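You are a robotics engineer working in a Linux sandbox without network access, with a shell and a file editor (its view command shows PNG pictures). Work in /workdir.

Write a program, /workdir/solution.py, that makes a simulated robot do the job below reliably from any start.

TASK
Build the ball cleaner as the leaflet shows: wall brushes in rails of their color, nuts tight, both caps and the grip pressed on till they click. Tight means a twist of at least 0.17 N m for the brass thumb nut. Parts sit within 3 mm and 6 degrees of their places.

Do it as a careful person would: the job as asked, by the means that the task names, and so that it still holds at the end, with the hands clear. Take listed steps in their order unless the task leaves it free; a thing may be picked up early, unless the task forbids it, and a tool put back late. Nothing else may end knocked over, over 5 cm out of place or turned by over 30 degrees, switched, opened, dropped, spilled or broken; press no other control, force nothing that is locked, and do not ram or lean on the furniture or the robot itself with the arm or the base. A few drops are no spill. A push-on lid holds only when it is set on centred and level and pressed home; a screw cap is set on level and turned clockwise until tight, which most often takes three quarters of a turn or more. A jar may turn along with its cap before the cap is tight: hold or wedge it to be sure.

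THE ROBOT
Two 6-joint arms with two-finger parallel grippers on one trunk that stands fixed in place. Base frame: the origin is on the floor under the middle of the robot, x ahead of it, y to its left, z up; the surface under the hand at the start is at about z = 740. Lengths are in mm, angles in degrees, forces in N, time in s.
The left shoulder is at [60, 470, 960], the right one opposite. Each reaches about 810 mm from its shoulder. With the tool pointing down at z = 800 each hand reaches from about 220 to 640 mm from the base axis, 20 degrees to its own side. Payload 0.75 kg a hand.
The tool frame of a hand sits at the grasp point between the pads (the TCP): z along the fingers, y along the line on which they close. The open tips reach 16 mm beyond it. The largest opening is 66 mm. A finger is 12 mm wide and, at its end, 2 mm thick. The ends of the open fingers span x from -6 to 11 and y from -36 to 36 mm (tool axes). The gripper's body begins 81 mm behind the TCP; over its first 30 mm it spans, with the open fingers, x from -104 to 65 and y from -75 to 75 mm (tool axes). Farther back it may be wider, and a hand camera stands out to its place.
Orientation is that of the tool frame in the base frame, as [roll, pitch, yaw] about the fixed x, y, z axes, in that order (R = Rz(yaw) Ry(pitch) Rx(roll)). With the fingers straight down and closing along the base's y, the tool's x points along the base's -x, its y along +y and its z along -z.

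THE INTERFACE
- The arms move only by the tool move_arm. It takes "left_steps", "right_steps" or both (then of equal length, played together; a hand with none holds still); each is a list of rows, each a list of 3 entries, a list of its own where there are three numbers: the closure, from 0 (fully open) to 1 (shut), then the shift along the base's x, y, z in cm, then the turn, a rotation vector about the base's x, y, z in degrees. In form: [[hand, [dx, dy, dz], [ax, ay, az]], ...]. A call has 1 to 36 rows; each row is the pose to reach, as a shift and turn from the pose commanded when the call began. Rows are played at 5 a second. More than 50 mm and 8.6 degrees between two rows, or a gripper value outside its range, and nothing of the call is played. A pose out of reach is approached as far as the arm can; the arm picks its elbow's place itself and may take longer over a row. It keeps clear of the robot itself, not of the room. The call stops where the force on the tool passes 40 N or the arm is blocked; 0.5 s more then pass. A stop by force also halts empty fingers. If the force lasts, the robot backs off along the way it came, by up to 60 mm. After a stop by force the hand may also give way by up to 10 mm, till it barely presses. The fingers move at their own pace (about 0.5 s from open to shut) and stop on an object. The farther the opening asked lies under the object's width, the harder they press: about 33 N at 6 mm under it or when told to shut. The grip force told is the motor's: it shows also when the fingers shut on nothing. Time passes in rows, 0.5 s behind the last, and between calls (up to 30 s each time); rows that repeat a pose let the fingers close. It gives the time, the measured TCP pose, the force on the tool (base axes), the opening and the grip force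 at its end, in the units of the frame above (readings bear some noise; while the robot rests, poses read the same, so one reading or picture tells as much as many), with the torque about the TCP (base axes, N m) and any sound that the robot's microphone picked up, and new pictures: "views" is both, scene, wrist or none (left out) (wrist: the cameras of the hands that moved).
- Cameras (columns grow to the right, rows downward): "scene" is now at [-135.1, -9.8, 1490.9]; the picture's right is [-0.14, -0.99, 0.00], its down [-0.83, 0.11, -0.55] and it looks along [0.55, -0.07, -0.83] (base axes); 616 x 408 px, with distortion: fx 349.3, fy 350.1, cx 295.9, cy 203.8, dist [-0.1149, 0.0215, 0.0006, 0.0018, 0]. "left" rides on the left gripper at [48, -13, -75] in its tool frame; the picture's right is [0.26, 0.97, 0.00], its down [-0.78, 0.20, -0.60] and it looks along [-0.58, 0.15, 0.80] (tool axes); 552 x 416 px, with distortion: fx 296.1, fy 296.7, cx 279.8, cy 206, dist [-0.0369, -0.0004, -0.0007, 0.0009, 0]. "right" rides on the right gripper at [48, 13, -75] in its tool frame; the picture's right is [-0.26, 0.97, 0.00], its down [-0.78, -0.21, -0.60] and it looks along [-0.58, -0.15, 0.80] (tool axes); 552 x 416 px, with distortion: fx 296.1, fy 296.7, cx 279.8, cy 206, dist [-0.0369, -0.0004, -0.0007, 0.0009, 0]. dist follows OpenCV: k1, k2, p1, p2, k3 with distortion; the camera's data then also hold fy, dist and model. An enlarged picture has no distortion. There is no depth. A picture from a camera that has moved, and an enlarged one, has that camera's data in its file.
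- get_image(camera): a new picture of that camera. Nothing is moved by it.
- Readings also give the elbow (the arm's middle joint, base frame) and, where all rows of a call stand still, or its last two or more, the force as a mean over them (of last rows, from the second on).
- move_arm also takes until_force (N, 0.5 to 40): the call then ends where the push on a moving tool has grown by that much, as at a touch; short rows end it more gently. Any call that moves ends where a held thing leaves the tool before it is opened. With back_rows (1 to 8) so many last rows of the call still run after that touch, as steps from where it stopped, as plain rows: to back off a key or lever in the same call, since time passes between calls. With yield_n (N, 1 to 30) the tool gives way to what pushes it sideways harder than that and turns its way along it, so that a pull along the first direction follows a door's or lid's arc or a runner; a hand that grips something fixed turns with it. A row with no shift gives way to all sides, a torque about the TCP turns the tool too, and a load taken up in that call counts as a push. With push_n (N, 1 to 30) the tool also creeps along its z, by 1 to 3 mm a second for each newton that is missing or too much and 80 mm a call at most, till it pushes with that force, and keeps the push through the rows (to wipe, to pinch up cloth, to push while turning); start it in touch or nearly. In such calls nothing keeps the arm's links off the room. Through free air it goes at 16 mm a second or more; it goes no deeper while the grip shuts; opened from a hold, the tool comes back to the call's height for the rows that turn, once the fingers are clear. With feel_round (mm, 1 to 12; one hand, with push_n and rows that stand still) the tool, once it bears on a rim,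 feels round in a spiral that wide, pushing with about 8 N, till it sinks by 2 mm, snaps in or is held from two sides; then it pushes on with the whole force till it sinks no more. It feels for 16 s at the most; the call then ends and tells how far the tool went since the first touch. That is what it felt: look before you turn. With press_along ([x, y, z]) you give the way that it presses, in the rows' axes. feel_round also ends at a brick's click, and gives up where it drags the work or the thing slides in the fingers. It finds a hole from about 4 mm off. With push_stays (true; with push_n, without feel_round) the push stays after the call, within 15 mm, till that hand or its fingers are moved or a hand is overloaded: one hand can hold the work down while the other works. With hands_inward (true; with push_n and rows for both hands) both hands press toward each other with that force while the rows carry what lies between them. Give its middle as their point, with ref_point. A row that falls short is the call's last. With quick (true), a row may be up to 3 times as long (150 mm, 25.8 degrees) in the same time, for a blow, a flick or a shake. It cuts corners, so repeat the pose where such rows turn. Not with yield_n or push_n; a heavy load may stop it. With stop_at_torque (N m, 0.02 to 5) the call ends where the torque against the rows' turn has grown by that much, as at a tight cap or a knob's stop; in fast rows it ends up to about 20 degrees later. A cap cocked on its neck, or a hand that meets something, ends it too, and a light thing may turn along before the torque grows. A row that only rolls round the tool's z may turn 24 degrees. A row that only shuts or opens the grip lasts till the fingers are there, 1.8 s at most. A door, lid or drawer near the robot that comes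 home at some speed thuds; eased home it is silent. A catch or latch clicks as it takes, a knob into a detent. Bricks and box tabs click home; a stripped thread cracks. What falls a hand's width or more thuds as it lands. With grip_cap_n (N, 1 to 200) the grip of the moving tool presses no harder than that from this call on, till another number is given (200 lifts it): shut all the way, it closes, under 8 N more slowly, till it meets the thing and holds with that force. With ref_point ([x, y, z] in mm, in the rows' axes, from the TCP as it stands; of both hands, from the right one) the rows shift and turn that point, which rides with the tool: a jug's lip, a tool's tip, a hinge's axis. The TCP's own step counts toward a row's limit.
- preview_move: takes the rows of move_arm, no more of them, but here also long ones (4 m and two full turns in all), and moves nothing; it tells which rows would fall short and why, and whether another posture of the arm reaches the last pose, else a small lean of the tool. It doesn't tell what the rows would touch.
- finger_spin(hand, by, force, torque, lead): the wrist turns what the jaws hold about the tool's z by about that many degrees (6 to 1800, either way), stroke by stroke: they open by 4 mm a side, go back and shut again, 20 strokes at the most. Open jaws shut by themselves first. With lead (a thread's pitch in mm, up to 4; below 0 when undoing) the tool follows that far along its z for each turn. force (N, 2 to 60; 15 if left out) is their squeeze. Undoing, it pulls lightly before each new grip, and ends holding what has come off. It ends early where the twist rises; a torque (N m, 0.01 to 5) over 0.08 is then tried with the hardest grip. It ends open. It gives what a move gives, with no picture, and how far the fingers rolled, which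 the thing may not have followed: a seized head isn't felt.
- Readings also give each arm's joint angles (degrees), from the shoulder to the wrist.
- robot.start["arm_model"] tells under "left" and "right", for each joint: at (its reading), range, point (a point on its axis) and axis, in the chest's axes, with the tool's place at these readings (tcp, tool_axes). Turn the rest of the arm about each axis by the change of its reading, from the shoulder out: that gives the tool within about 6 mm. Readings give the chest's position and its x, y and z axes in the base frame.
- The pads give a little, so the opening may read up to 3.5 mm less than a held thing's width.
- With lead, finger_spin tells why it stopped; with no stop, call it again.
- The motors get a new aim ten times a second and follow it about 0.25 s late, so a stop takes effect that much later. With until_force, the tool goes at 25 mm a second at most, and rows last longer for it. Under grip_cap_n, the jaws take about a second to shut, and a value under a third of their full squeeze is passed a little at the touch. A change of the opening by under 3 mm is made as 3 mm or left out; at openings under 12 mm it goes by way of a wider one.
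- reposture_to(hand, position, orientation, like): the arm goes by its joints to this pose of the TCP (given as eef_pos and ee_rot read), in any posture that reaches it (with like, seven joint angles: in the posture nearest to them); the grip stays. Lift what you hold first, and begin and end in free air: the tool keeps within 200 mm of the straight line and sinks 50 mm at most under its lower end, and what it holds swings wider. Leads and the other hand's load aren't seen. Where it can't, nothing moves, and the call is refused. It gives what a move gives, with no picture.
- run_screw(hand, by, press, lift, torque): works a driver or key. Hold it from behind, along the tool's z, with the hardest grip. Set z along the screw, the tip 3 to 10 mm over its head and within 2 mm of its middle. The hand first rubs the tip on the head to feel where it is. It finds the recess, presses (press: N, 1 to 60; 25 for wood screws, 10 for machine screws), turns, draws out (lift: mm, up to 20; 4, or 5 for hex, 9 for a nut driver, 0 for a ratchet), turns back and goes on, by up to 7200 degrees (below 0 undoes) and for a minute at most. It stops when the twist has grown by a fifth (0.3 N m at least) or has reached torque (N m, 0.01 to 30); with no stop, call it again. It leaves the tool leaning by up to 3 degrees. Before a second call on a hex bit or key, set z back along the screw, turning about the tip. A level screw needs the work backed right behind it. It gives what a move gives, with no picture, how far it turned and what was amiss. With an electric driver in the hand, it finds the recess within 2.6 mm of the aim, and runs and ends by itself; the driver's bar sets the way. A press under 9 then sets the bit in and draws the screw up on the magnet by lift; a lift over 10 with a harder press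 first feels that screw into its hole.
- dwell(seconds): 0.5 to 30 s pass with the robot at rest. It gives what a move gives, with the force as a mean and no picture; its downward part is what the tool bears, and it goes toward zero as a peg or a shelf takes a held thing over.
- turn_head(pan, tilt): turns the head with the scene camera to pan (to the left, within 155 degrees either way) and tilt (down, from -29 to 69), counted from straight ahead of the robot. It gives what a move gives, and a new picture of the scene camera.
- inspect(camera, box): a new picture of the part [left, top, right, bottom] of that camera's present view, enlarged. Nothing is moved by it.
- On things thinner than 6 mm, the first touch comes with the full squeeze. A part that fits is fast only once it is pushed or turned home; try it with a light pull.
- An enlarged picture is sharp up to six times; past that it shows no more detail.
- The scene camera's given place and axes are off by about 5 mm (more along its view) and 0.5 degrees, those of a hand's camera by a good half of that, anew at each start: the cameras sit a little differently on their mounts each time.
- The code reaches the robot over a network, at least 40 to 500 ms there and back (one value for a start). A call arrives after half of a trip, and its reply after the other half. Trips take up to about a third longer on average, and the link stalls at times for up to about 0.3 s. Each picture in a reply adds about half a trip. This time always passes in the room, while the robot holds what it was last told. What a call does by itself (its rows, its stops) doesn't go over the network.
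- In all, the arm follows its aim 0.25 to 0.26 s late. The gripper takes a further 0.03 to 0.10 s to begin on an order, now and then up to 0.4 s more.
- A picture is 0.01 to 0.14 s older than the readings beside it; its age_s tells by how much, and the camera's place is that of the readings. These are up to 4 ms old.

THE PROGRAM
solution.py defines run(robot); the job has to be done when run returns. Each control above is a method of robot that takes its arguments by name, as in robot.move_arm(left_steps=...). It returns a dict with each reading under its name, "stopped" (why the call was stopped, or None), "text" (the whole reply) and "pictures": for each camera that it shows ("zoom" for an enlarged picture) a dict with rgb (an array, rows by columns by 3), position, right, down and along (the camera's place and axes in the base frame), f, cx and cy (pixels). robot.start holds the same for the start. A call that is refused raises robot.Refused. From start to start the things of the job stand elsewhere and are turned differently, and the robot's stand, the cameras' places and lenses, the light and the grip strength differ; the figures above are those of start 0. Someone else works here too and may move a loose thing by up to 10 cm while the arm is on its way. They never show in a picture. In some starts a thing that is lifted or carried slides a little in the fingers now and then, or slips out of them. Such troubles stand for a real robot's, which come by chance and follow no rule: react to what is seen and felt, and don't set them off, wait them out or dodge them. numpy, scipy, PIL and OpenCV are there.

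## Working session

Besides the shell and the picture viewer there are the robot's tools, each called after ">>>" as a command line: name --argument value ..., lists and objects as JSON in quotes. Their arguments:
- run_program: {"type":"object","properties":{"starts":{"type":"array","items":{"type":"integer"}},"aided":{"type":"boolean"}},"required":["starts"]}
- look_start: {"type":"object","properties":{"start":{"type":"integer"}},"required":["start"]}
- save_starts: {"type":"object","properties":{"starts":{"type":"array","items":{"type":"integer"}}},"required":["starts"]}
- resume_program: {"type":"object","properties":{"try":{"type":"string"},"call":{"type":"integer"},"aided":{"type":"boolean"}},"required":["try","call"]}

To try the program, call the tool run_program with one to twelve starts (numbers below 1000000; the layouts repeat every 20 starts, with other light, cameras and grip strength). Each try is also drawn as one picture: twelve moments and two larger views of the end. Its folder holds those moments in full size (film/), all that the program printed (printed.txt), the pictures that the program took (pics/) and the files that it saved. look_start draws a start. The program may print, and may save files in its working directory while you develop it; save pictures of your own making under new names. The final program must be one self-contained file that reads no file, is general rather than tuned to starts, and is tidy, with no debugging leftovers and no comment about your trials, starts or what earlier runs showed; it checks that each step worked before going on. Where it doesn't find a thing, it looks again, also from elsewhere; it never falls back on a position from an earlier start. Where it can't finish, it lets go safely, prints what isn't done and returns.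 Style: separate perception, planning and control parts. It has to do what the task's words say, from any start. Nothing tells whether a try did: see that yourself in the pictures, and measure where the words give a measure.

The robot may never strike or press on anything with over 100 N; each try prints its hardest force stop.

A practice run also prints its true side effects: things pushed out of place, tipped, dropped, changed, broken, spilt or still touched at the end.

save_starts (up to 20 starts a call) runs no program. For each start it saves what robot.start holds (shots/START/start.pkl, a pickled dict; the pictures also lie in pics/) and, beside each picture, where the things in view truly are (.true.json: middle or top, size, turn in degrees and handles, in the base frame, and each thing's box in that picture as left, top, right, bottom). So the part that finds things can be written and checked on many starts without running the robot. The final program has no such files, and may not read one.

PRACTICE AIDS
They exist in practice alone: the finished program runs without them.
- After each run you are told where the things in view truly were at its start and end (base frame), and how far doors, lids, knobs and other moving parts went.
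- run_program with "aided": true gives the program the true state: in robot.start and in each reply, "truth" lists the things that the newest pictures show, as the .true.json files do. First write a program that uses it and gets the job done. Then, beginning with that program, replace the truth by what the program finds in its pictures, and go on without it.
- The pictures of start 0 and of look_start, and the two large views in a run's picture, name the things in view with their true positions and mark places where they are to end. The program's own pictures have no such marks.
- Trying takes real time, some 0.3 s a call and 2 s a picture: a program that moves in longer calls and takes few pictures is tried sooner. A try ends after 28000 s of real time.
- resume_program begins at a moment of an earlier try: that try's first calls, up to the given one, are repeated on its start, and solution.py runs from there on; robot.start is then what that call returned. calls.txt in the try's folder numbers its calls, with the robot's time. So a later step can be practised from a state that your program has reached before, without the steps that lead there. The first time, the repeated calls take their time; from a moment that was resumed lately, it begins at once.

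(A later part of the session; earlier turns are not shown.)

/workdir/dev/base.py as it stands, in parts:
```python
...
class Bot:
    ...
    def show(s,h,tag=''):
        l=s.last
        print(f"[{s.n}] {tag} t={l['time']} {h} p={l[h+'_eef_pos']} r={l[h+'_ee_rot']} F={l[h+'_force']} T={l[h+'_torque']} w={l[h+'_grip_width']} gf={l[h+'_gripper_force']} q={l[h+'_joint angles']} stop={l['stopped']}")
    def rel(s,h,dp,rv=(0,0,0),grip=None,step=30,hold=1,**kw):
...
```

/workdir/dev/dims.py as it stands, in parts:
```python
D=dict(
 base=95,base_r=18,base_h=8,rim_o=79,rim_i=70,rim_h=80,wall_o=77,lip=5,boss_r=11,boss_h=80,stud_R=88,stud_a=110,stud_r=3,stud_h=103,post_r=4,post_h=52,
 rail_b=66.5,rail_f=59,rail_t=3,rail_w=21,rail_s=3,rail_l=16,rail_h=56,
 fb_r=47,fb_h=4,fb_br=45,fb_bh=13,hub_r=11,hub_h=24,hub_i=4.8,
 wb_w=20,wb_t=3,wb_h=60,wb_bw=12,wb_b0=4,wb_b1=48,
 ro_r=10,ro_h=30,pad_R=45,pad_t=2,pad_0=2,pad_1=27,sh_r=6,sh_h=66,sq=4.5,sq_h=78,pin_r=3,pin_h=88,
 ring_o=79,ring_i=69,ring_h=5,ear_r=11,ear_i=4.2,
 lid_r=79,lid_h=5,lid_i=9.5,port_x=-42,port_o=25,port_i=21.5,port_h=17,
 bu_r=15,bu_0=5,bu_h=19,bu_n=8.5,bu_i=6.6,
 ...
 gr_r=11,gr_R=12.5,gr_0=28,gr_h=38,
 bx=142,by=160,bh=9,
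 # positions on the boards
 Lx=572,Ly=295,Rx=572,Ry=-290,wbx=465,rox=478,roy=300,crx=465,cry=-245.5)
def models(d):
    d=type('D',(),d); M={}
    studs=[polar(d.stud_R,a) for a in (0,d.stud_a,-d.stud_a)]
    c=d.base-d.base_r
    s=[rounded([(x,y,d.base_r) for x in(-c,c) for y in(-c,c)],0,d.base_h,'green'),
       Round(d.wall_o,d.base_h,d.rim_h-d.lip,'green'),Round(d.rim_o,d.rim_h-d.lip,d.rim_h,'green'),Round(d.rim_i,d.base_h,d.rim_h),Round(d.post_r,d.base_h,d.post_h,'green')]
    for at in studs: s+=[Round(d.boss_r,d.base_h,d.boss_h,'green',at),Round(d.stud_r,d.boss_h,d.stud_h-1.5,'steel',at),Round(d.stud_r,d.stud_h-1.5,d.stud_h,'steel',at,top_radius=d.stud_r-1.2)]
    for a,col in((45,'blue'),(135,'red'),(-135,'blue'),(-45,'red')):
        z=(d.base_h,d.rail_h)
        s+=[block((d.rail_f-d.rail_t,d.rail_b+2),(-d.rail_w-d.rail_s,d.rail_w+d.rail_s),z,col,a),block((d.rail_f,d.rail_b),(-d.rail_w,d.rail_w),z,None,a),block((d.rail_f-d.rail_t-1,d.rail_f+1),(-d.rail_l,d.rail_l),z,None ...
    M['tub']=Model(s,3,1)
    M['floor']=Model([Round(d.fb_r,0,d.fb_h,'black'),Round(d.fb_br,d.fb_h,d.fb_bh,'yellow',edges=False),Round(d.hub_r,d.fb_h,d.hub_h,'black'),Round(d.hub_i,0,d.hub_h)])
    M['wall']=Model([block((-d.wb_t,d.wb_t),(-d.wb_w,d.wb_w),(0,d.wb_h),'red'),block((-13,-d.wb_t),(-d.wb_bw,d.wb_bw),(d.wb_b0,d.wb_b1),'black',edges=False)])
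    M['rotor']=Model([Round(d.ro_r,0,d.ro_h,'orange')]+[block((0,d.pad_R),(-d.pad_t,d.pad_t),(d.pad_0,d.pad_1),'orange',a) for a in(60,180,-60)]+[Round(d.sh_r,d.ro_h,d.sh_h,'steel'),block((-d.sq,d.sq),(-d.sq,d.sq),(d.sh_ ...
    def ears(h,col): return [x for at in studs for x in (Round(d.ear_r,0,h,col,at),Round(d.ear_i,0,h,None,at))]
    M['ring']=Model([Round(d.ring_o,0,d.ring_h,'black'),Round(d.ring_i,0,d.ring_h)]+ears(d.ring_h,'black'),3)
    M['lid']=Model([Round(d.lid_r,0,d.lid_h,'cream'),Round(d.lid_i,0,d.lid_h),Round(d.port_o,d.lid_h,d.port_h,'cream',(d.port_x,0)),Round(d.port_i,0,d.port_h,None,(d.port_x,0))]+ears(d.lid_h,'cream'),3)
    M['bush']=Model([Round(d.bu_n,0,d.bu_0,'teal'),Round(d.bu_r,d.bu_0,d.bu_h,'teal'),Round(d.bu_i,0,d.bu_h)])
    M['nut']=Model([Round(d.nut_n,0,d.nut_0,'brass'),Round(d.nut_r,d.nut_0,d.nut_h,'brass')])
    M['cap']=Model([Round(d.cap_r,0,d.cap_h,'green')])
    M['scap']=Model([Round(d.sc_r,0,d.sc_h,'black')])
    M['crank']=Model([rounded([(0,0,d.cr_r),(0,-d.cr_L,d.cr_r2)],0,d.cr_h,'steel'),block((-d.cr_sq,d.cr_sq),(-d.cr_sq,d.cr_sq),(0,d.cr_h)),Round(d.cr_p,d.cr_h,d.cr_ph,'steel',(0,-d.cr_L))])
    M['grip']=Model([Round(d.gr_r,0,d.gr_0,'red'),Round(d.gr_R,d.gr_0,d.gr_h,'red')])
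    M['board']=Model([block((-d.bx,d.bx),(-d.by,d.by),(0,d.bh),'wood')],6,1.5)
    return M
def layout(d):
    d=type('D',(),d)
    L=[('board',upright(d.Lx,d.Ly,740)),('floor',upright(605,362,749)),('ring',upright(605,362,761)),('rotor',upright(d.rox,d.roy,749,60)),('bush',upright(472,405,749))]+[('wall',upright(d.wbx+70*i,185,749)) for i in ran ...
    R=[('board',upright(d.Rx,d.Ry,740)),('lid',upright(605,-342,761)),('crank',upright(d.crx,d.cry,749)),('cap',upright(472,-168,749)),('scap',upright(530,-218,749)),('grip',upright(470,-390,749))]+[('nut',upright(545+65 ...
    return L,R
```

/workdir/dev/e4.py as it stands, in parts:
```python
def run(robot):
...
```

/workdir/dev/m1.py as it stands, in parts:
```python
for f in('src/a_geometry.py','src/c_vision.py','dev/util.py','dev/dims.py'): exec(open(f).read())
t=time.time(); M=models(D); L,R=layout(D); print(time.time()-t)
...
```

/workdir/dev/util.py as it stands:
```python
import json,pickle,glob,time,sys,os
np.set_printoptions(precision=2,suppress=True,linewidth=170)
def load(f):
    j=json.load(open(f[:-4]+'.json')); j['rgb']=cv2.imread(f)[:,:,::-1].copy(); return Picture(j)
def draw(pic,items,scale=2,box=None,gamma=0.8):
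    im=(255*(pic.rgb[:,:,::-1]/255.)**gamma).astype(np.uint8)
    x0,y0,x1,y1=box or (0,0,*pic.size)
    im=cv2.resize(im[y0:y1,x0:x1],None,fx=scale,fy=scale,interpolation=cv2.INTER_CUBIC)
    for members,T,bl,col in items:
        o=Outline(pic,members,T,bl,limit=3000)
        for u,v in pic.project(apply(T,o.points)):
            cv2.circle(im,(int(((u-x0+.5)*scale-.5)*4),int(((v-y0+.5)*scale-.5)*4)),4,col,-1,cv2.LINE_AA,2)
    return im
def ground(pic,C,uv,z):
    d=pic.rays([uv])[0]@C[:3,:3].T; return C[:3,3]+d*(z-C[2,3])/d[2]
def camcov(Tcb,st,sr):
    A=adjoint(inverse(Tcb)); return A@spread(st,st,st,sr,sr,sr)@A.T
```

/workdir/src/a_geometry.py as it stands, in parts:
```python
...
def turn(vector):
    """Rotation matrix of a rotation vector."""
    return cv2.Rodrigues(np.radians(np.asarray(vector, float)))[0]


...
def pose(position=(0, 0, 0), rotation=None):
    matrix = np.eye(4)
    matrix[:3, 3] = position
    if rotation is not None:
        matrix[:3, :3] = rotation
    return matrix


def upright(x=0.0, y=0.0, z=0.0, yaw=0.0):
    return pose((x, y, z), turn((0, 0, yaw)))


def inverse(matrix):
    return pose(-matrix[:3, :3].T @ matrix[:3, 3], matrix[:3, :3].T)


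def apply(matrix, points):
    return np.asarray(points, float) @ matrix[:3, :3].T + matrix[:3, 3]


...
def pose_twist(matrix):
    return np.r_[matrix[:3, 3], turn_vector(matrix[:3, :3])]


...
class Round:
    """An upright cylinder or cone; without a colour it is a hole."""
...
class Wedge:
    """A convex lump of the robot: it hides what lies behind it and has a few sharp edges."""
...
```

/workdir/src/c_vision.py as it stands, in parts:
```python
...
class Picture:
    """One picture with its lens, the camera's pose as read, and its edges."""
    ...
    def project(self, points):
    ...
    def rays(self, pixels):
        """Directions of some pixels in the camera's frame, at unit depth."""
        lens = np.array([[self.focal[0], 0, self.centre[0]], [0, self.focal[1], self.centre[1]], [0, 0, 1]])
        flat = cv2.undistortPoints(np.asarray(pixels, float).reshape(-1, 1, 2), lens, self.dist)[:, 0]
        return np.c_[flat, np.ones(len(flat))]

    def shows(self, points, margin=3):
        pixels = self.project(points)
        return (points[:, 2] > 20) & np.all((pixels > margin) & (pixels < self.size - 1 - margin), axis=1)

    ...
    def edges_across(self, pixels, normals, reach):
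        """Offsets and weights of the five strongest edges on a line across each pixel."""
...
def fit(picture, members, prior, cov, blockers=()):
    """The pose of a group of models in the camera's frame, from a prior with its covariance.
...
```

View /tmp/a.png

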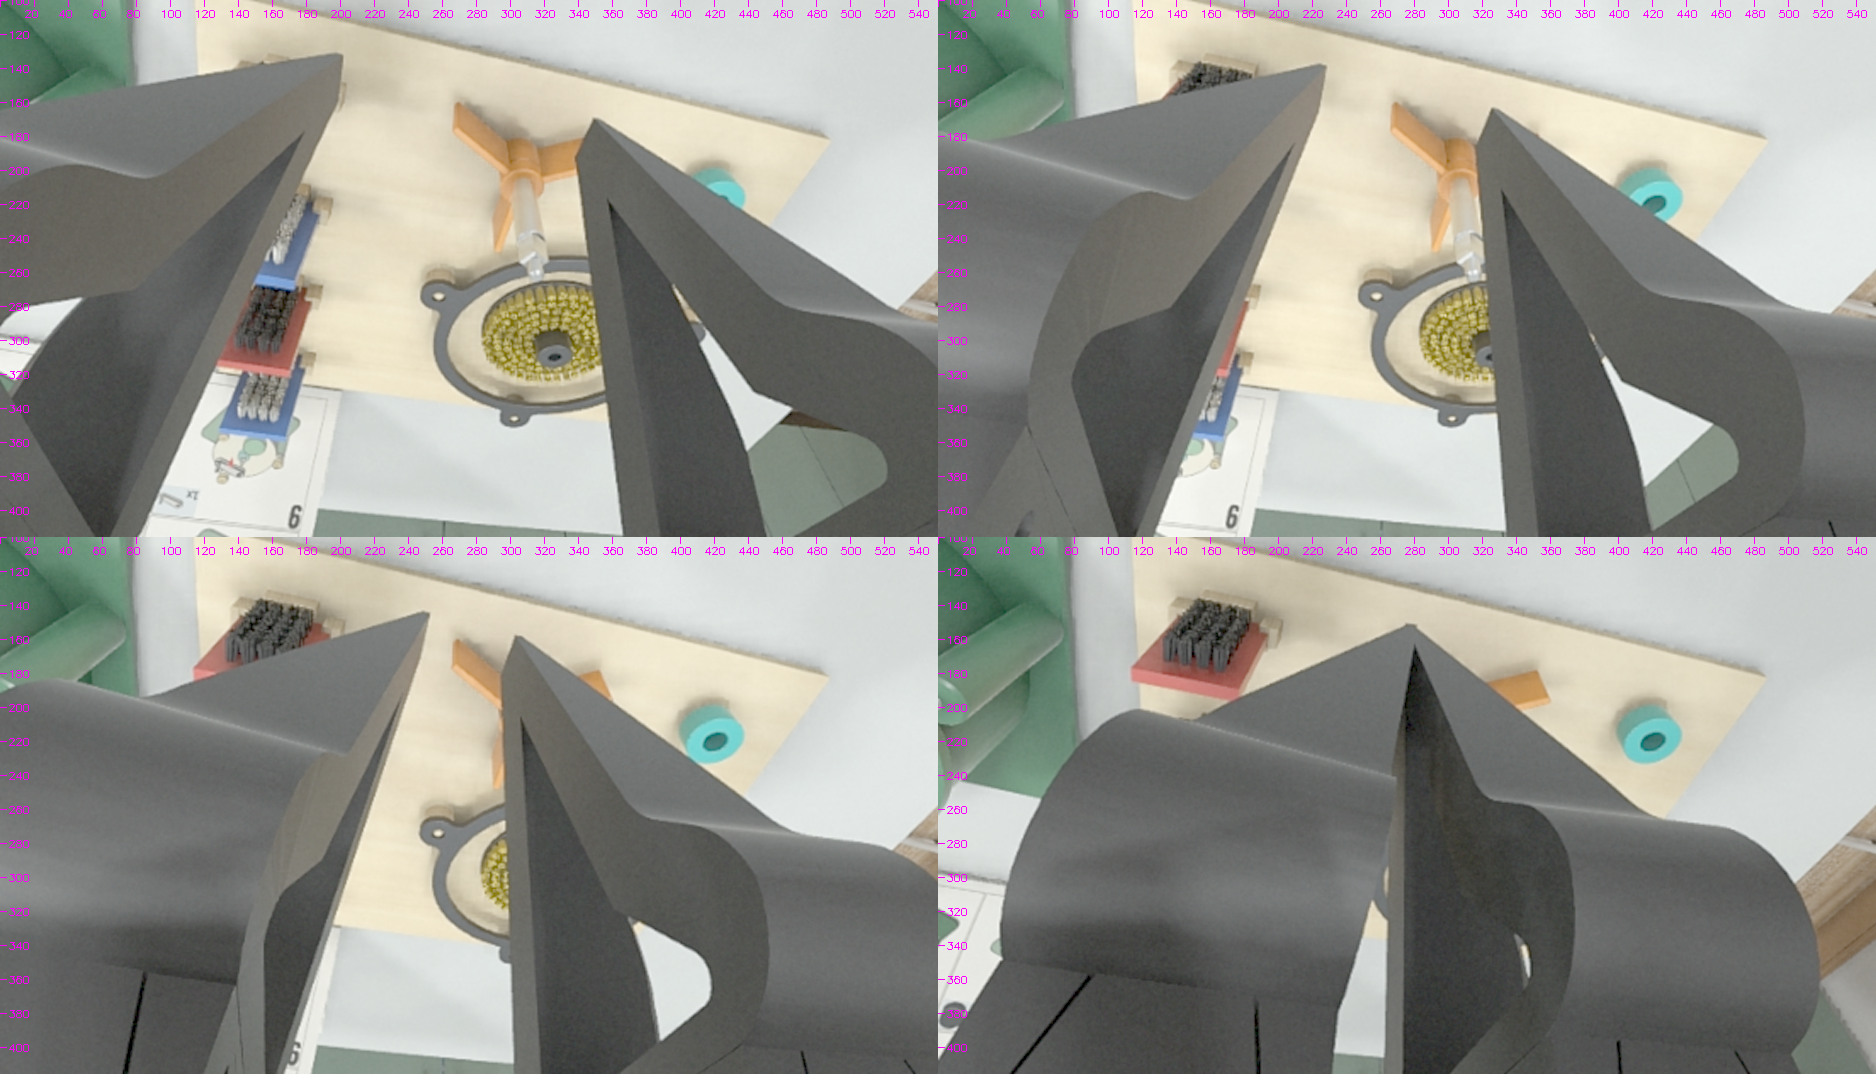

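```bash
cd /workdir; cat > dev/m2.py <<'EOF'
for f in('src/a_geometry.py','src/c_vision.py','dev/util.py'): exec(open(f).read())
from scipy.optimize import least_squares
log=pickle.load(open('runs/006_start0/log.pkl','rb'))
for h in('left','right'):
  r=log[-2]; pic=Picture(r['pictures'][h]); H=pose(r[h+'_eef_pos'],Rotation.from_euler('xyz',r[h+'_ee_rot'],degrees=True).as_matrix())
  Mt=inverse(H)@pic.read; print(Mt)
  if h=='left': ML=Mt; PL=pic
obs={'tf':[(-50,201,131.8),(50,350,170),(-33.1,228.8,138),(33.1,326.5,163.5),(-16.9,252.4,144),(16.9,304,158),(0.01,277.6,151.8)],
'tb':[(-50,200,154),(50,339,192),(33.1,317,186.5)],
'sh':[(-50,88,205),(50,465,281),(-33.1,148,216.5),(33.1,419,267.6),(-16.9,204,227.6),(16.9,376.5,263.5),(0.01,269,241)],
'out':[(50,529,283.5),(33.1,498,278),(-33.1,30.6,183.5),(16.9,465,272),(-16.9,82,194.7),(0.01,416,263.5),(-0.01,154,207.6)]}
def f(x):
    C=ML.copy(); C[:3,3]+=x[:3]; P={'tf':(x[3],0,16),'tb':(-x[3],0,16),'sh':(x[4],0,x[5]),'out':x[6:9]}; e=[]
    for k,o in obs.items():
        for w,u,v in o:
            p=np.array(P[k],float); p[1]=np.sign(w)*p[1]+w/2
            e+=list(PL.project(apply(inverse(C),[p]))[0]-(u,v))
    return e
r=least_squares(f,[0,0,0,6,15,-30,15,20,-30],loss='soft_l1'); print(r.x,np.array(r.fun))
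C=ML.copy(); C[:3,3]+=r.x[:3]
def onplane(w,u,v):
    d=PL.rays([(u,v)])[0]@C[:3,:3].T; return C[:3,3]+d*(w/2-C[1,3])/d[1]
for a in[(50,366,416),(33.1,335,416),(16.9,302,416),(-50,85,416),(50,358,217),(50,388,416),(50,442,330),(33.1,511,350),(33.1,500,310),(33.1,470,285),(33.1,505,400)]: print(a,onplane(*a))
EOF
python3 dev/m2.py
```

```text
[[  0.26  -0.78  -0.58  47.76]
 [  0.97   0.21   0.15 -13.69]
 [ -0.    -0.6    0.8  -74.14]
 [  0.     0.     0.     1.  ]]
[[ -0.26  -0.78  -0.58  47.72]
 [  0.97  -0.21  -0.15  13.13]
 [ -0.    -0.6    0.8  -74.55]
 [  0.     0.     0.     1.  ]]
[ -3.4    4.48   6.34   4.43  20.1  -41.23  15.54  21.03 -34.86] [ -6.78  -0.16   0.25  -0.76  -6.52   0.33  -0.86  -0.25  -3.83   0.62  -2.64  -0.65  -2.26  -0.74  -8.38   3.49   1.07  -0.68  -0.44  -0.56   1.56  -1.1    7.39  -2.8
  17.04   2.5    0.3    0.64  29.83   4.97 -12.64  -5.78  32.28   4.69   7.06   1.16  -0.07  -0.55  -8.59  -0.44  -6.53  -2.08   1.37   0.98  -1.81  -2.1   -8.29   0.75]
(50, 366, 416) [-17.24  25.   -46.26]
(33.1, 335, 416) [-13.38  16.55 -48.06]
(16.9, 302, 416) [ -8.19   8.45 -50.26]
(-50, 85, 416) [-14.02 -25.   -51.75]
(50, 358, 217) [ 0.31 25.   -3.67]
(50, 388, 416) [ -9.38  25.   -48.72]
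(50, 442, 330) [ 10.86  25.   -43.68]
(33.1, 511, 350) [ 25.5   16.55 -55.28]
(33.1, 500, 310) [ 26.74  16.55 -52.08]
(33.1, 470, 285) [ 25.41  16.55 -48.15]
(33.1, 505, 400) [ 22.41  16.55 -58.14]
```

```bash
cd /workdir; cat >> dev/m2.py <<'EOF'
print('---')
obs['tf']+=[(-65.9,176,126),(65.9,372,176)]; obs['tb']+=[(-65.9,175,152),(65.9,359,197)]
for k,o in obs.items():
  for s in(-1,1):
    oo=[a for a in o if np.sign(a[0])==s]
    if len(oo)<2: continue
    g=lambda p:np.concatenate([PL.project(apply(inverse(ML),[p+(0,w/2,0)]))[0]-(u,v) for w,u,v in oo])
    r=least_squares(g,[0,0,0.]); print(k,s,r.x,r.fun)
EOF
python3 dev/m2.py | sed -n '/---/,$p'
```

```text
---
tf -1 [ 6.06 -3.16 14.45] [ 0.45  0.   -0.85  0.14  0.38  0.11  0.02 -0.25]
tf 1 [ 6.37 -3.28 12.33] [ 0.37 -0.24  0.06  0.46 -0.9   0.27  0.36  0.4   0.13 -0.93]
tb -1 [-2.48 -2.86 14.4 ] [-0.4   1.77  0.4  -1.75]
tb 1 [-4.62 -2.52 15.18] [-0.05 -0.03 -0.07  0.43  0.13 -0.41]
sh -1 [ 17.08  -8.77 -40.78] [-0.05 -0.33  0.2   0.22 -0.16  0.12]
sh 1 [ 25.86  -7.5  -50.52] [ 10.96  -0.17  -2.31   2.21 -22.3   -5.48  14.08   3.41]
out -1 [ 19.02 -24.91 -41.  ] [-3.16 -0.82  6.54  0.56 -3.43  0.28]
out 1 [ 16.34  20.25 -38.47] [ 2.82  1.16 -1.51  0.   -4.86 -0.91  3.59 -0.18]
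```

```bash
cd /workdir; cat > dev/m3.py <<'EOF'
for f in('src/a_geometry.py','src/c_vision.py','dev/util.py'): exec(open(f).read())
from scipy.optimize import least_squares
def hand(r,h): return pose(r[h+'_eef_pos'],Rotation.from_euler('xyz',r[h+'_ee_rot'],degrees=True).as_matrix())
log=pickle.load(open('runs/006_start0/log.pkl','rb'))
data=[]
for r in log[-7:-6]+log[-4:]:
    for h in('left','right'):
        if h in r['pictures']:
            pic=Picture(r['pictures'][h]); data.append((h,r[h+'_grip_width'],pic,inverse(hand(r,h))@pic.read))
def lines(p,s,w):
    xf,xb,t,xo,yo,xb2,yb2,yb=p
    L=[((xf,0.3,16),(xb,0.3,16)),((xf,t,16),(xo,yo,-25)),((xb,yb,16),(xb2,yb2,-35))]
    if w<10: L=L[1:2]
    return [[(x,s*(y+w/2),z) for x,y,z in l] for l in L]
def pts(p,w):
    P=[];T=[]
    for s in(-1,1):
        for k,(a,b) in enumerate(lines(p,s,w)):
            u=np.linspace(.1,.9,12)[:,None]; P.append(np.array(a)*(1-u)+np.array(b)*u); T.append(np.tile(np.subtract(b,a),(12,1)))
    return np.vstack(P),np.vstack(T)
x=np.array([5,-5,1,14,17,-12,1,0, -1,3.2,2,0,0,0, 0,0,0,0,0,0.])
def cam(x,h,Mt): return pose(x[8:11] if h=='left' else x[14:17])@Mt@pose((0,0,0),turn(x[11:14] if h=='left' else x[17:20]))
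for reach in(20,14,8,4,3,2):
    O=[]
    for h,w,pic,Mt in data:
        P,T=pts(x[:8],w); C=inverse(cam(x,h,Mt)); u=pic.project(apply(C,P)); t=pic.project(apply(C,P+T*.001))-u; n=t[:,::-1]*(1,-1)/np.linalg.norm(t,axis=1,keepdims=True)
        off,wt=pic.edges_across(u,n,reach); O.append((u+n*off[:,:1],n*(wt[:,:1]>.5)*pic.shows(apply(C,P))[:,None]))
    def f(x):
        e=[x[8:11]/5,x[14:17]/5,x[11:14]/.1,x[17:20]/.1]
        for (h,w,pic,Mt),(u,n) in zip(data,O): e.append(((pic.project(apply(inverse(cam(x,h,Mt)),pts(x[:8],w)[0]))-u)*n).sum(1))
        return np.concatenate(e)
    r=least_squares(f,x,loss='cauchy',f_scale=reach/4); x=r.x; print(x,np.median(np.abs(r.fun)))
ims=[]
for h,w,pic,Mt in data[:7]:
    im=(255*(pic.rgb[:,:,::-1]/255.)**.5).astype(np.uint8).copy()
    for u in pic.project(apply(inverse(cam(x,h,Mt)),pts(x[:8],w)[0])): cv2.circle(im,(int(u[0]*4),int(u[1]*4)),5,(255,0,255),-1,cv2.LINE_AA,2)
    ims.append(im[100:])
cv2.imwrite('/tmp/a.png',np.vstack([np.hstack(ims[:3]),np.hstack(ims[3:6])]))
EOF
python3 dev/m3.py
```

```text
[  5.63  -5.44   0.77  14.55  17.16 -19.82   3.8    0.61   0.57   4.86  -0.     0.12  -1.1   -0.13  -0.57  -2.64  -3.33  -0.04  -0.03   0.22] 0.701051967438672
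[  5.7   -4.71   0.65  14.25  17.7  -21.45   4.59   0.31   0.54   4.24  -0.06   0.1   -0.72  -0.17  -0.54  -2.63  -3.59  -0.03  -0.03   0.24] 0.5602448495040757
[  5.62  -4.31   0.7   14.26  17.66 -21.68   4.79   0.14   0.52   3.92  -0.03   0.07  -0.53  -0.2   -0.52  -2.53  -3.72  -0.03  -0.07   0.21] 0.4907108569309293
[  5.88  -3.82   0.34  14.64  17.01 -20.83   4.62   0.01   0.31   3.13  -0.03   0.03  -0.01  -0.64  -0.31  -2.56  -3.96  -0.04  -0.06   0.3 ] 0.3792936292427635
[  5.9   -3.71   0.27  14.71  16.76 -20.55   4.53  -0.04   0.29   3.11  -0.06   0.02   0.01  -0.74  -0.29  -2.59  -4.1   -0.02  -0.04   0.35] 0.2938380382705778
[  5.81  -3.76   0.39  14.71  16.66 -20.58   4.56  -0.02   0.29   3.09  -0.19   0.     0.02  -0.73  -0.29  -2.58  -4.24  -0.01  -0.03   0.39] 0.23305183241908908
```

View /tmp/a.png

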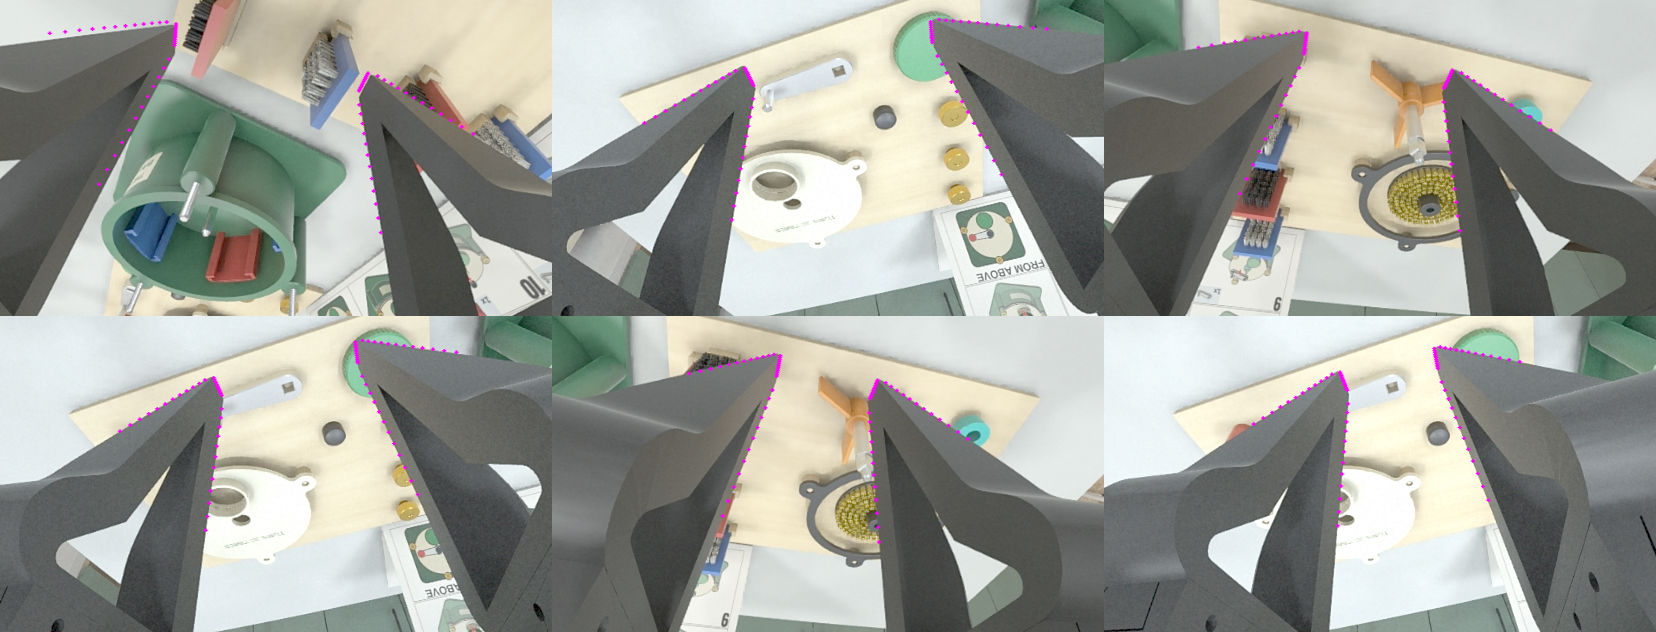

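```bash
cd /workdir; cat >> dev/util.py <<'EOF'
def hand(r,h): return pose(r[h+'_eef_pos'],Rotation.from_euler('xyz',r[h+'_ee_rot'],degrees=True).as_matrix())
EOF
cat > dev/m4.py <<'EOF'
for f in('src/a_geometry.py','src/c_vision.py','dev/util.py'): exec(open(f).read())
for run in('006_start0','006_start1'):
  log=pickle.load(open(f'runs/{run}/log.pkl','rb'))
  for r in log:
    if 'left' in r['pictures']:
        pic=Picture(r['pictures']['left']); print(pose_twist(inverse(hand(r,'left'))@pic.read),r['pictures']['left']['age_s'],r['left_grip_width'])
for s in range(0,20,4):
    r=pickle.load(open(f'shots/{s}/start.pkl','rb')); print(s,[pose_twist(inverse(hand(r,h))@Picture(r['pictures'][h]).read) for h in('left','right')])
EOF
python3 dev/m4.py
```

```text
[ 47.67 -13.71 -74.23 -31.16 -23.88  72.41] 0.019 65.9
[ 48.21 -13.68 -74.31 -31.11 -23.94  72.39] 0.043 65.9
[ 47.94 -13.63 -74.02 -31.12 -23.93  72.46] 0.045 65.9
[ 48.03 -13.59 -73.83 -31.17 -23.93  72.43] 0.036 65.9
[ 47.72 -13.77 -74.16 -31.13 -23.89  72.43] 0.038 65.9
[ 47.2  -12.98 -74.28 -31.16 -23.99  72.38] 0.038 65.9
[ 47.51 -12.88 -74.02 -31.11 -23.97  72.43] 0.019 65.9
[ 47.86 -13.77 -74.06 -31.18 -23.95  72.37] 0.045 50.0
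[ 47.89 -13.69 -74.06 -31.17 -23.98  72.44] 0.037 33.1
[ 47.76 -13.69 -74.14 -31.11 -23.89  72.43] 0.028 16.9
[ 47.76 -13.69 -74.14 -31.11 -23.88  72.38] 0.02 0.0
[ 48.17 -14.07 -74.01 -31.17 -24.04  72.52] 0.054 0.0
[ 48.11 -13.31 -73.82 -31.11 -24.13  72.48] 0.05 0.0
[ 48.14 -13.91 -74.43 -31.12 -24.    72.43] 0.03 0.0
[ 48.17 -14.08 -73.75 -31.15 -24.06  72.46] 0.041 0.0
[ 47.68 -13.81 -74.22 -31.08 -24.02  72.47] 0.037 65.9
[ 47.89 -13.82 -73.97 -31.17 -24.01  72.47] 0.039 65.9
0 [array([ 47.94, -13.75, -74.26, -31.11, -23.92,  72.47]), array([ 47.66,  13.28, -74.26, -25.66, -33.4 , 100.78])]
4 [array([ 47.42, -13.03, -73.95, -31.15, -23.98,  72.48]), array([ 48.57,  13.81, -73.94, -25.69, -33.33, 100.88])]
8 [array([ 49.23, -12.95, -74.15, -31.09, -23.99,  72.41]), array([ 47.9 ,  12.15, -74.59, -25.62, -33.4 , 100.81])]
12 [array([ 48.09, -11.54, -74.07, -31.16, -23.95,  72.36]), array([ 48.9 ,  12.28, -74.07, -25.62, -33.31, 100.78])]
16 [array([ 47.48, -13.17, -73.99, -31.12, -24.  ,  72.5 ]), array([ 48.43,  13.58, -74.34, -25.56, -33.44, 100.83])]
```

```bash
cd /workdir; python3 - <<'EOF'
s=open('dev/m3.py').read()
s=s.replace("def lines(p,s,w):","MT={h:[d[3] for d in data if d[0]==h][-1] for h in('left','right')}\ndata=[(h,w,p,MT[h]) for h,w,p,_ in data]\ndef lines(p,s,w):")
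s=s.replace("(xb2,yb2,-35)","(xb2,yb2,-25)").replace("-12,1,0, -1,3.2,2,","-17,4,0, 0,3.2,0,").replace("(20,14,8,4,3,2)","(14,8,4,3,2,2)").replace("0,0,0, 0,0,0,0,0,0.]","0,0,0, 0,-2.5,-4,0,0,0.]")
s+='''
for (h,w,pic,Mt),(u,n) in zip(data,O):
    e=((pic.project(apply(inverse(cam(x,h,Mt)),pts(x[:8],w)[0]))-u)*n).sum(1).reshape(-1,12); print(h,w,e[:,[1,10]].ravel().round(1))
'''
open('dev/m3.py','w').write(s)
EOF
python3 dev/m3.py | tail -11
```

```text
[  5.57  -3.82   1.52  14.61  16.89 -17.91   3.78  -0.02   0.14   3.11   0.47   0.01   0.01  -0.47  -0.14  -3.    -4.    -0.01   0.01   0.15] 0.2022462701096024
left 65.9 [ 0.8  0.5 -0.  -0.5  0.3 -0.1 -0.4 -0.4  0.   0.1 -0.1 -0.1]
right 65.9 [ 0.4  0.3  0.2 -0.1  0.2  0.2 -0.4 -0.1 -0.3  0.2 -0.1  0.1]
left 50.0 [-0.1 -0.1  0.1  0.2  0.1  0.  -0.2 -0.   0.2  0.1  0.   0. ]
right 50.0 [-0.1 -0.1  0.  -0.  -0.2  0.2 -0.1  0.1 -0.1  0.   0.   0.1]
left 33.1 [-0.5 -0.7  0.   1.2 -0.1 -0.2  0.4  0.4  0.3  0.   0.3  1.7]
right 33.1 [-0.4 -0.4 -0.1 -0.1 -0.1 -0.   0.4  0.5 -0.2 -0.7  0.   0.1]
left 16.9 [-0.2 -0.7  0.1  2.5  0.1  0.2  0.3  0.4  0.2 -0.3  0.2  0. ]
right 16.9 [-0.4 -0.3 -0.   0.1 -0.1  0.4  0.1  0.6 -0.3 -1.8 -0.2 -0.5]
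left 0.0 [-2.  -0.3  1.9  1.2]
right 0.0 [-1.7 -1.5  1.7  0.2]
```

```bash
cd /workdir; cat > dev/fing.py <<'EOF'
def finger_parts(side):
    flip=lambda pts:[(x,side*y,z) for x,y,z in pts]
    tip=Wedge(flip([(6.5,0,17),(-4.5,0,17),(6.5,3,17),(-4.5,3,17),(19,0,-42),(-24,3,-42),(19,26,-42),(-24,26,-42)]),
              [flip(l) for l in (((5.6,.3,16),(-3.8,.3,16)),((5.6,1.5,16),(14.6,16.9,-25)),((-3.8,0,16),(-17.9,3.8,-25)))])
    root=Wedge(flip([(x,y,z) for y in(3,36) for x,z in((17,-36),(25,-42),(30,-55),(30,-80),(-30,-80),(-22,-40))]))
    return tip,root
FINGERS={s:finger_parts(s) for s in(-1,1)}
def fingers(w): return [(p,pose((0,s*w/2,0))) for s in(-1,1) for p in FINGERS[s]]
EOF
cat > dev/m5.py <<'EOF'
for f in('src/a_geometry.py','src/c_vision.py','dev/util.py','dev/fing.py'): exec(open(f).read())
E={'left':[],'right':[]};MM={'left':[],'right':[]}
for s in range(20):
    r=pickle.load(open(f'shots/{s}/start.pkl','rb'))
    for h in E:
        pic=Picture(r['pictures'][h]); Mt=inverse(hand(r,h))@pic.read; pr=inverse(Mt)
        ft=fit(pic,fingers(r[h+'_grip_width']),pr,camcov(pr,3,.3))
        E[h].append(np.r_[inverse(ft.pose)[:3,3],pose_twist(pr@inverse(ft.pose))[3:],ft.share]); MM[h].append(pose_twist(Mt))
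for h in E:
    e=np.array(E[h]); print(h,e.mean(0),e.std(0),e[:,6].min(),np.mean(MM[h],0)); print(e[:6])
print(np.sqrt(np.diag(ft.cov)))
EOF
python3 dev/m5.py
```

```text
left [ 45.37 -12.18 -75.38  -0.09   0.15  -0.18   0.93] [2.08 1.8  2.89 0.18 0.09 0.21 0.02] 0.8961561799883478 [ 48.04 -12.82 -74.13 -31.14 -23.98  72.44]
[[ 48.07 -11.07 -73.79  -0.13   0.28  -0.62   0.9 ]
 [ 44.72 -13.08 -74.61  -0.16   0.14  -0.39   0.9 ]
 [ 48.11 -12.92 -76.6   -0.     0.09  -0.38   0.95]
 [ 43.11 -10.34 -71.65  -0.31   0.09  -0.16   0.93]
 [ 44.53 -11.5  -74.25  -0.15   0.21  -0.31   0.9 ]
 [ 44.03 -12.13 -75.87   0.08   0.2   -0.17   0.94]]
right [ 46.15  12.64 -75.41  -0.03  -0.04   0.3    0.94] [2.58 1.22 3.07 0.15 0.11 0.18 0.03] 0.8599198680476583 [ 48.25  12.94 -74.26 -25.66 -33.38 100.79]
[[ 47.64  10.82 -77.92  -0.19  -0.03   0.16   0.96]
 [ 41.99  12.77 -72.04   0.03   0.    -0.09   0.97]
 [ 43.81  11.32 -71.94  -0.26  -0.12   0.45   0.88]
 [ 46.83  12.11 -74.05  -0.02  -0.07   0.37   0.94]
 [ 42.67  11.35 -70.32  -0.22  -0.12   0.39   0.92]
 [ 47.4   13.8  -75.15   0.24  -0.04   0.35   0.93]]
[0.06 0.06 0.16 0.16 0.13 0.11]
```

```bash
cd /workdir; python3 - <<'EOF'
s=open('dev/fing.py').read()
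s=s.replace("[(x,side*y,z) for x,y,z in pts]","[(x+2.3,side*y,z+.7) for x,y,z in pts]")
open('dev/fing.py','w').write(s)
s=open('dev/dims.py').read()
s=s.replace("base_h=8,","base_h=8,floor_h=18,").replace("Round(d.rim_i,d.base_h,d.rim_h),Round(d.post_r,d.base_h,","Round(d.rim_i,d.floor_h,d.rim_h),Round(d.post_r,d.floor_h,").replace("z=(d.base_h,d.rail_h)","z=(d.floor_h,d.rail_h)").replace("rail_h=56","rail_h=66")
s=s.replace("bx=142,by=160,","bx=140,by=160,").replace("Lx=572,Ly=295,Rx=572,Ry=-290","Lx=570,Ly=299,Rx=570,Ry=-281").replace("port_x=-42","port_x=-45").replace("base=95,base_r=18,base_h=8","base=95,base_r=18,base_h=10")
s+='''
import os,json
if os.path.exists('dev/dims.json'): D.update(json.load(open('dev/dims.json')))
'''
open('dev/dims.py','w').write(s)
EOF
cat > dev/m6.py <<'EOF'
for f in('src/a_geometry.py','src/c_vision.py','dev/util.py','dev/fing.py','dev/dims.py'): exec(open(f).read())
M=models(D); L,R=layout(D); G={'tub':[('tub',np.eye(4))],'L':L,'R':R}
data=[]
def mount(run,h):
    r=pickle.load(open(f'shots/{run[-1]}/start.pkl','rb')); pic=Picture(r['pictures'][h]); pr=inverse(inverse(hand(r,h))@pic.read)
    return fit(pic,fingers(r[h+'_grip_width']),pr,camcov(pr,3,.3)).pose
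def add(pic,g,T,bl,st,sr,name):
    pr=inverse(pic.read)@T; r=fit(pic,[(M[n],p) for n,p in G[g]],pr,camcov(pr,st,sr),bl)
    print(name,g,round(r.share,2),r.count,pose_twist(inverse(pic.read)@T@inverse(r.pose))); data.append([pic,g,r.pose,bl,name])
for f,g,T in(('012','tub',upright(513,11,740,-4)),('013','L',np.eye(4)),('014','R',np.eye(4))): add(load(f'runs/003_start0/pics/{f}_zoom.png'),g,T,(),4,.4,f)
for run,h,idx,g,T in(('006_start0','left',(2,3,4,5,6,7,8),'L',np.eye(4)),('006_start0','right',(2,3,4,5,6),'R',np.eye(4)),('006_start0','left',(7,8),'tub',upright(513,11,740,-4)),('004_start0','left',(2,4,6,8),'tub',upright(513,11,740,-4)),('006_start1','left',(7,8),'tub',upright(348,47.5,740,13))):
    log=pickle.load(open(f'runs/{run}/log.pkl','rb')); mt=mount(run,h)
    for i in idx:
        r=log[i]; add(Picture(r['pictures'][h]),g,T,[(m,mt@p) for m,p in fingers(r[h+'_grip_width'])],5,2.5,f'{run}{h}{i}')
def sheet(M,G):
    ims=[draw(p,[([(M[n],q) for n,q in G[g]],T,bl,(255,0,255))],1)[:411,:552] for p,g,T,bl,_ in data[3:]]
    cv2.imwrite('/tmp/a.png',np.vstack([np.hstack(ims[i:i+4]) for i in range(0,20,4)]))
sheet(M,G)
EOF
python3 dev/m6.py
```

```text
012 tub 0.66 700 [-0.43 -5.02 -1.12  0.29  0.37  0.15]
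013 L 0.63 700 [ 1.51 -3.95  0.21  0.26  0.23 -0.03]
014 R 0.54 700 [ 3.49 -6.06  3.03  0.15  0.15  0.03]
006_start0left2 L 0.67 467 [6.73 0.81 0.88 1.23 0.59 0.72]
006_start0left3 L 0.66 618 [5.12 1.1  0.69 1.47 0.52 0.46]
006_start0left4 L 0.68 654 [3.79 0.29 0.11 1.59 0.19 0.2 ]
006_start0left5 L 0.64 624 [ 4.17  1.01 -0.35  1.7   0.21  0.16]
006_start0left6 L 0.68 625 [ 5.64 -0.61  0.05  1.47 -0.    0.26]
006_start0left7 L 0.67 458 [ 7.17 -3.8  -3.1   0.78 -1.44 -0.79]
006_start0left8 L 0.65 218 [ 7.47 -4.08 -3.55  0.61 -1.5  -0.71]
006_start0right2 R 0.57 488 [-5.55  1.58 -5.58  0.75  2.21  4.34]
006_start0right3 R 0.52 668 [ 0.11 -2.37 -6.19 -0.6   1.3   4.55]
006_start0right4 R 0.55 467 [-2.26 -1.71 -5.63 -0.27  2.03  4.26]
006_start0right5 R 0.64 363 [-1.26  1.3  -4.82  0.73  2.53  4.65]
006_start0right6 R 0.55 552 [ 5.27  3.38 -7.8   1.37  0.32  3.73]
006_start0left7 tub 0.66 645 [ 7.69 -2.4  -4.    1.02 -1.38 -0.42]
006_start0left8 tub 0.57 497 [ 9.08 -2.38 -8.01  1.62 -1.17 -0.31]
004_start0left2 tub 0.67 636 [7.   1.09 1.09 0.71 0.6  1.11]
004_start0left4 tub 0.66 444 [7.96 2.52 1.65 1.36 0.17 0.97]
004_start0left6 tub 0.65 459 [ 7.24 -4.07 -2.69  1.24 -1.34 -0.26]
004_start0left8 tub 0.71 566 [-1.9  -3.66  0.47 -2.19 -0.57  0.38]
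006_start1left7 tub 0.66 556 [ 2.06  8.26  1.84  1.75  3.13 -2.05]
006_start1left8 tub 0.62 596 [ 1.89  7.22  1.39  1.4   3.17 -2.12]
```

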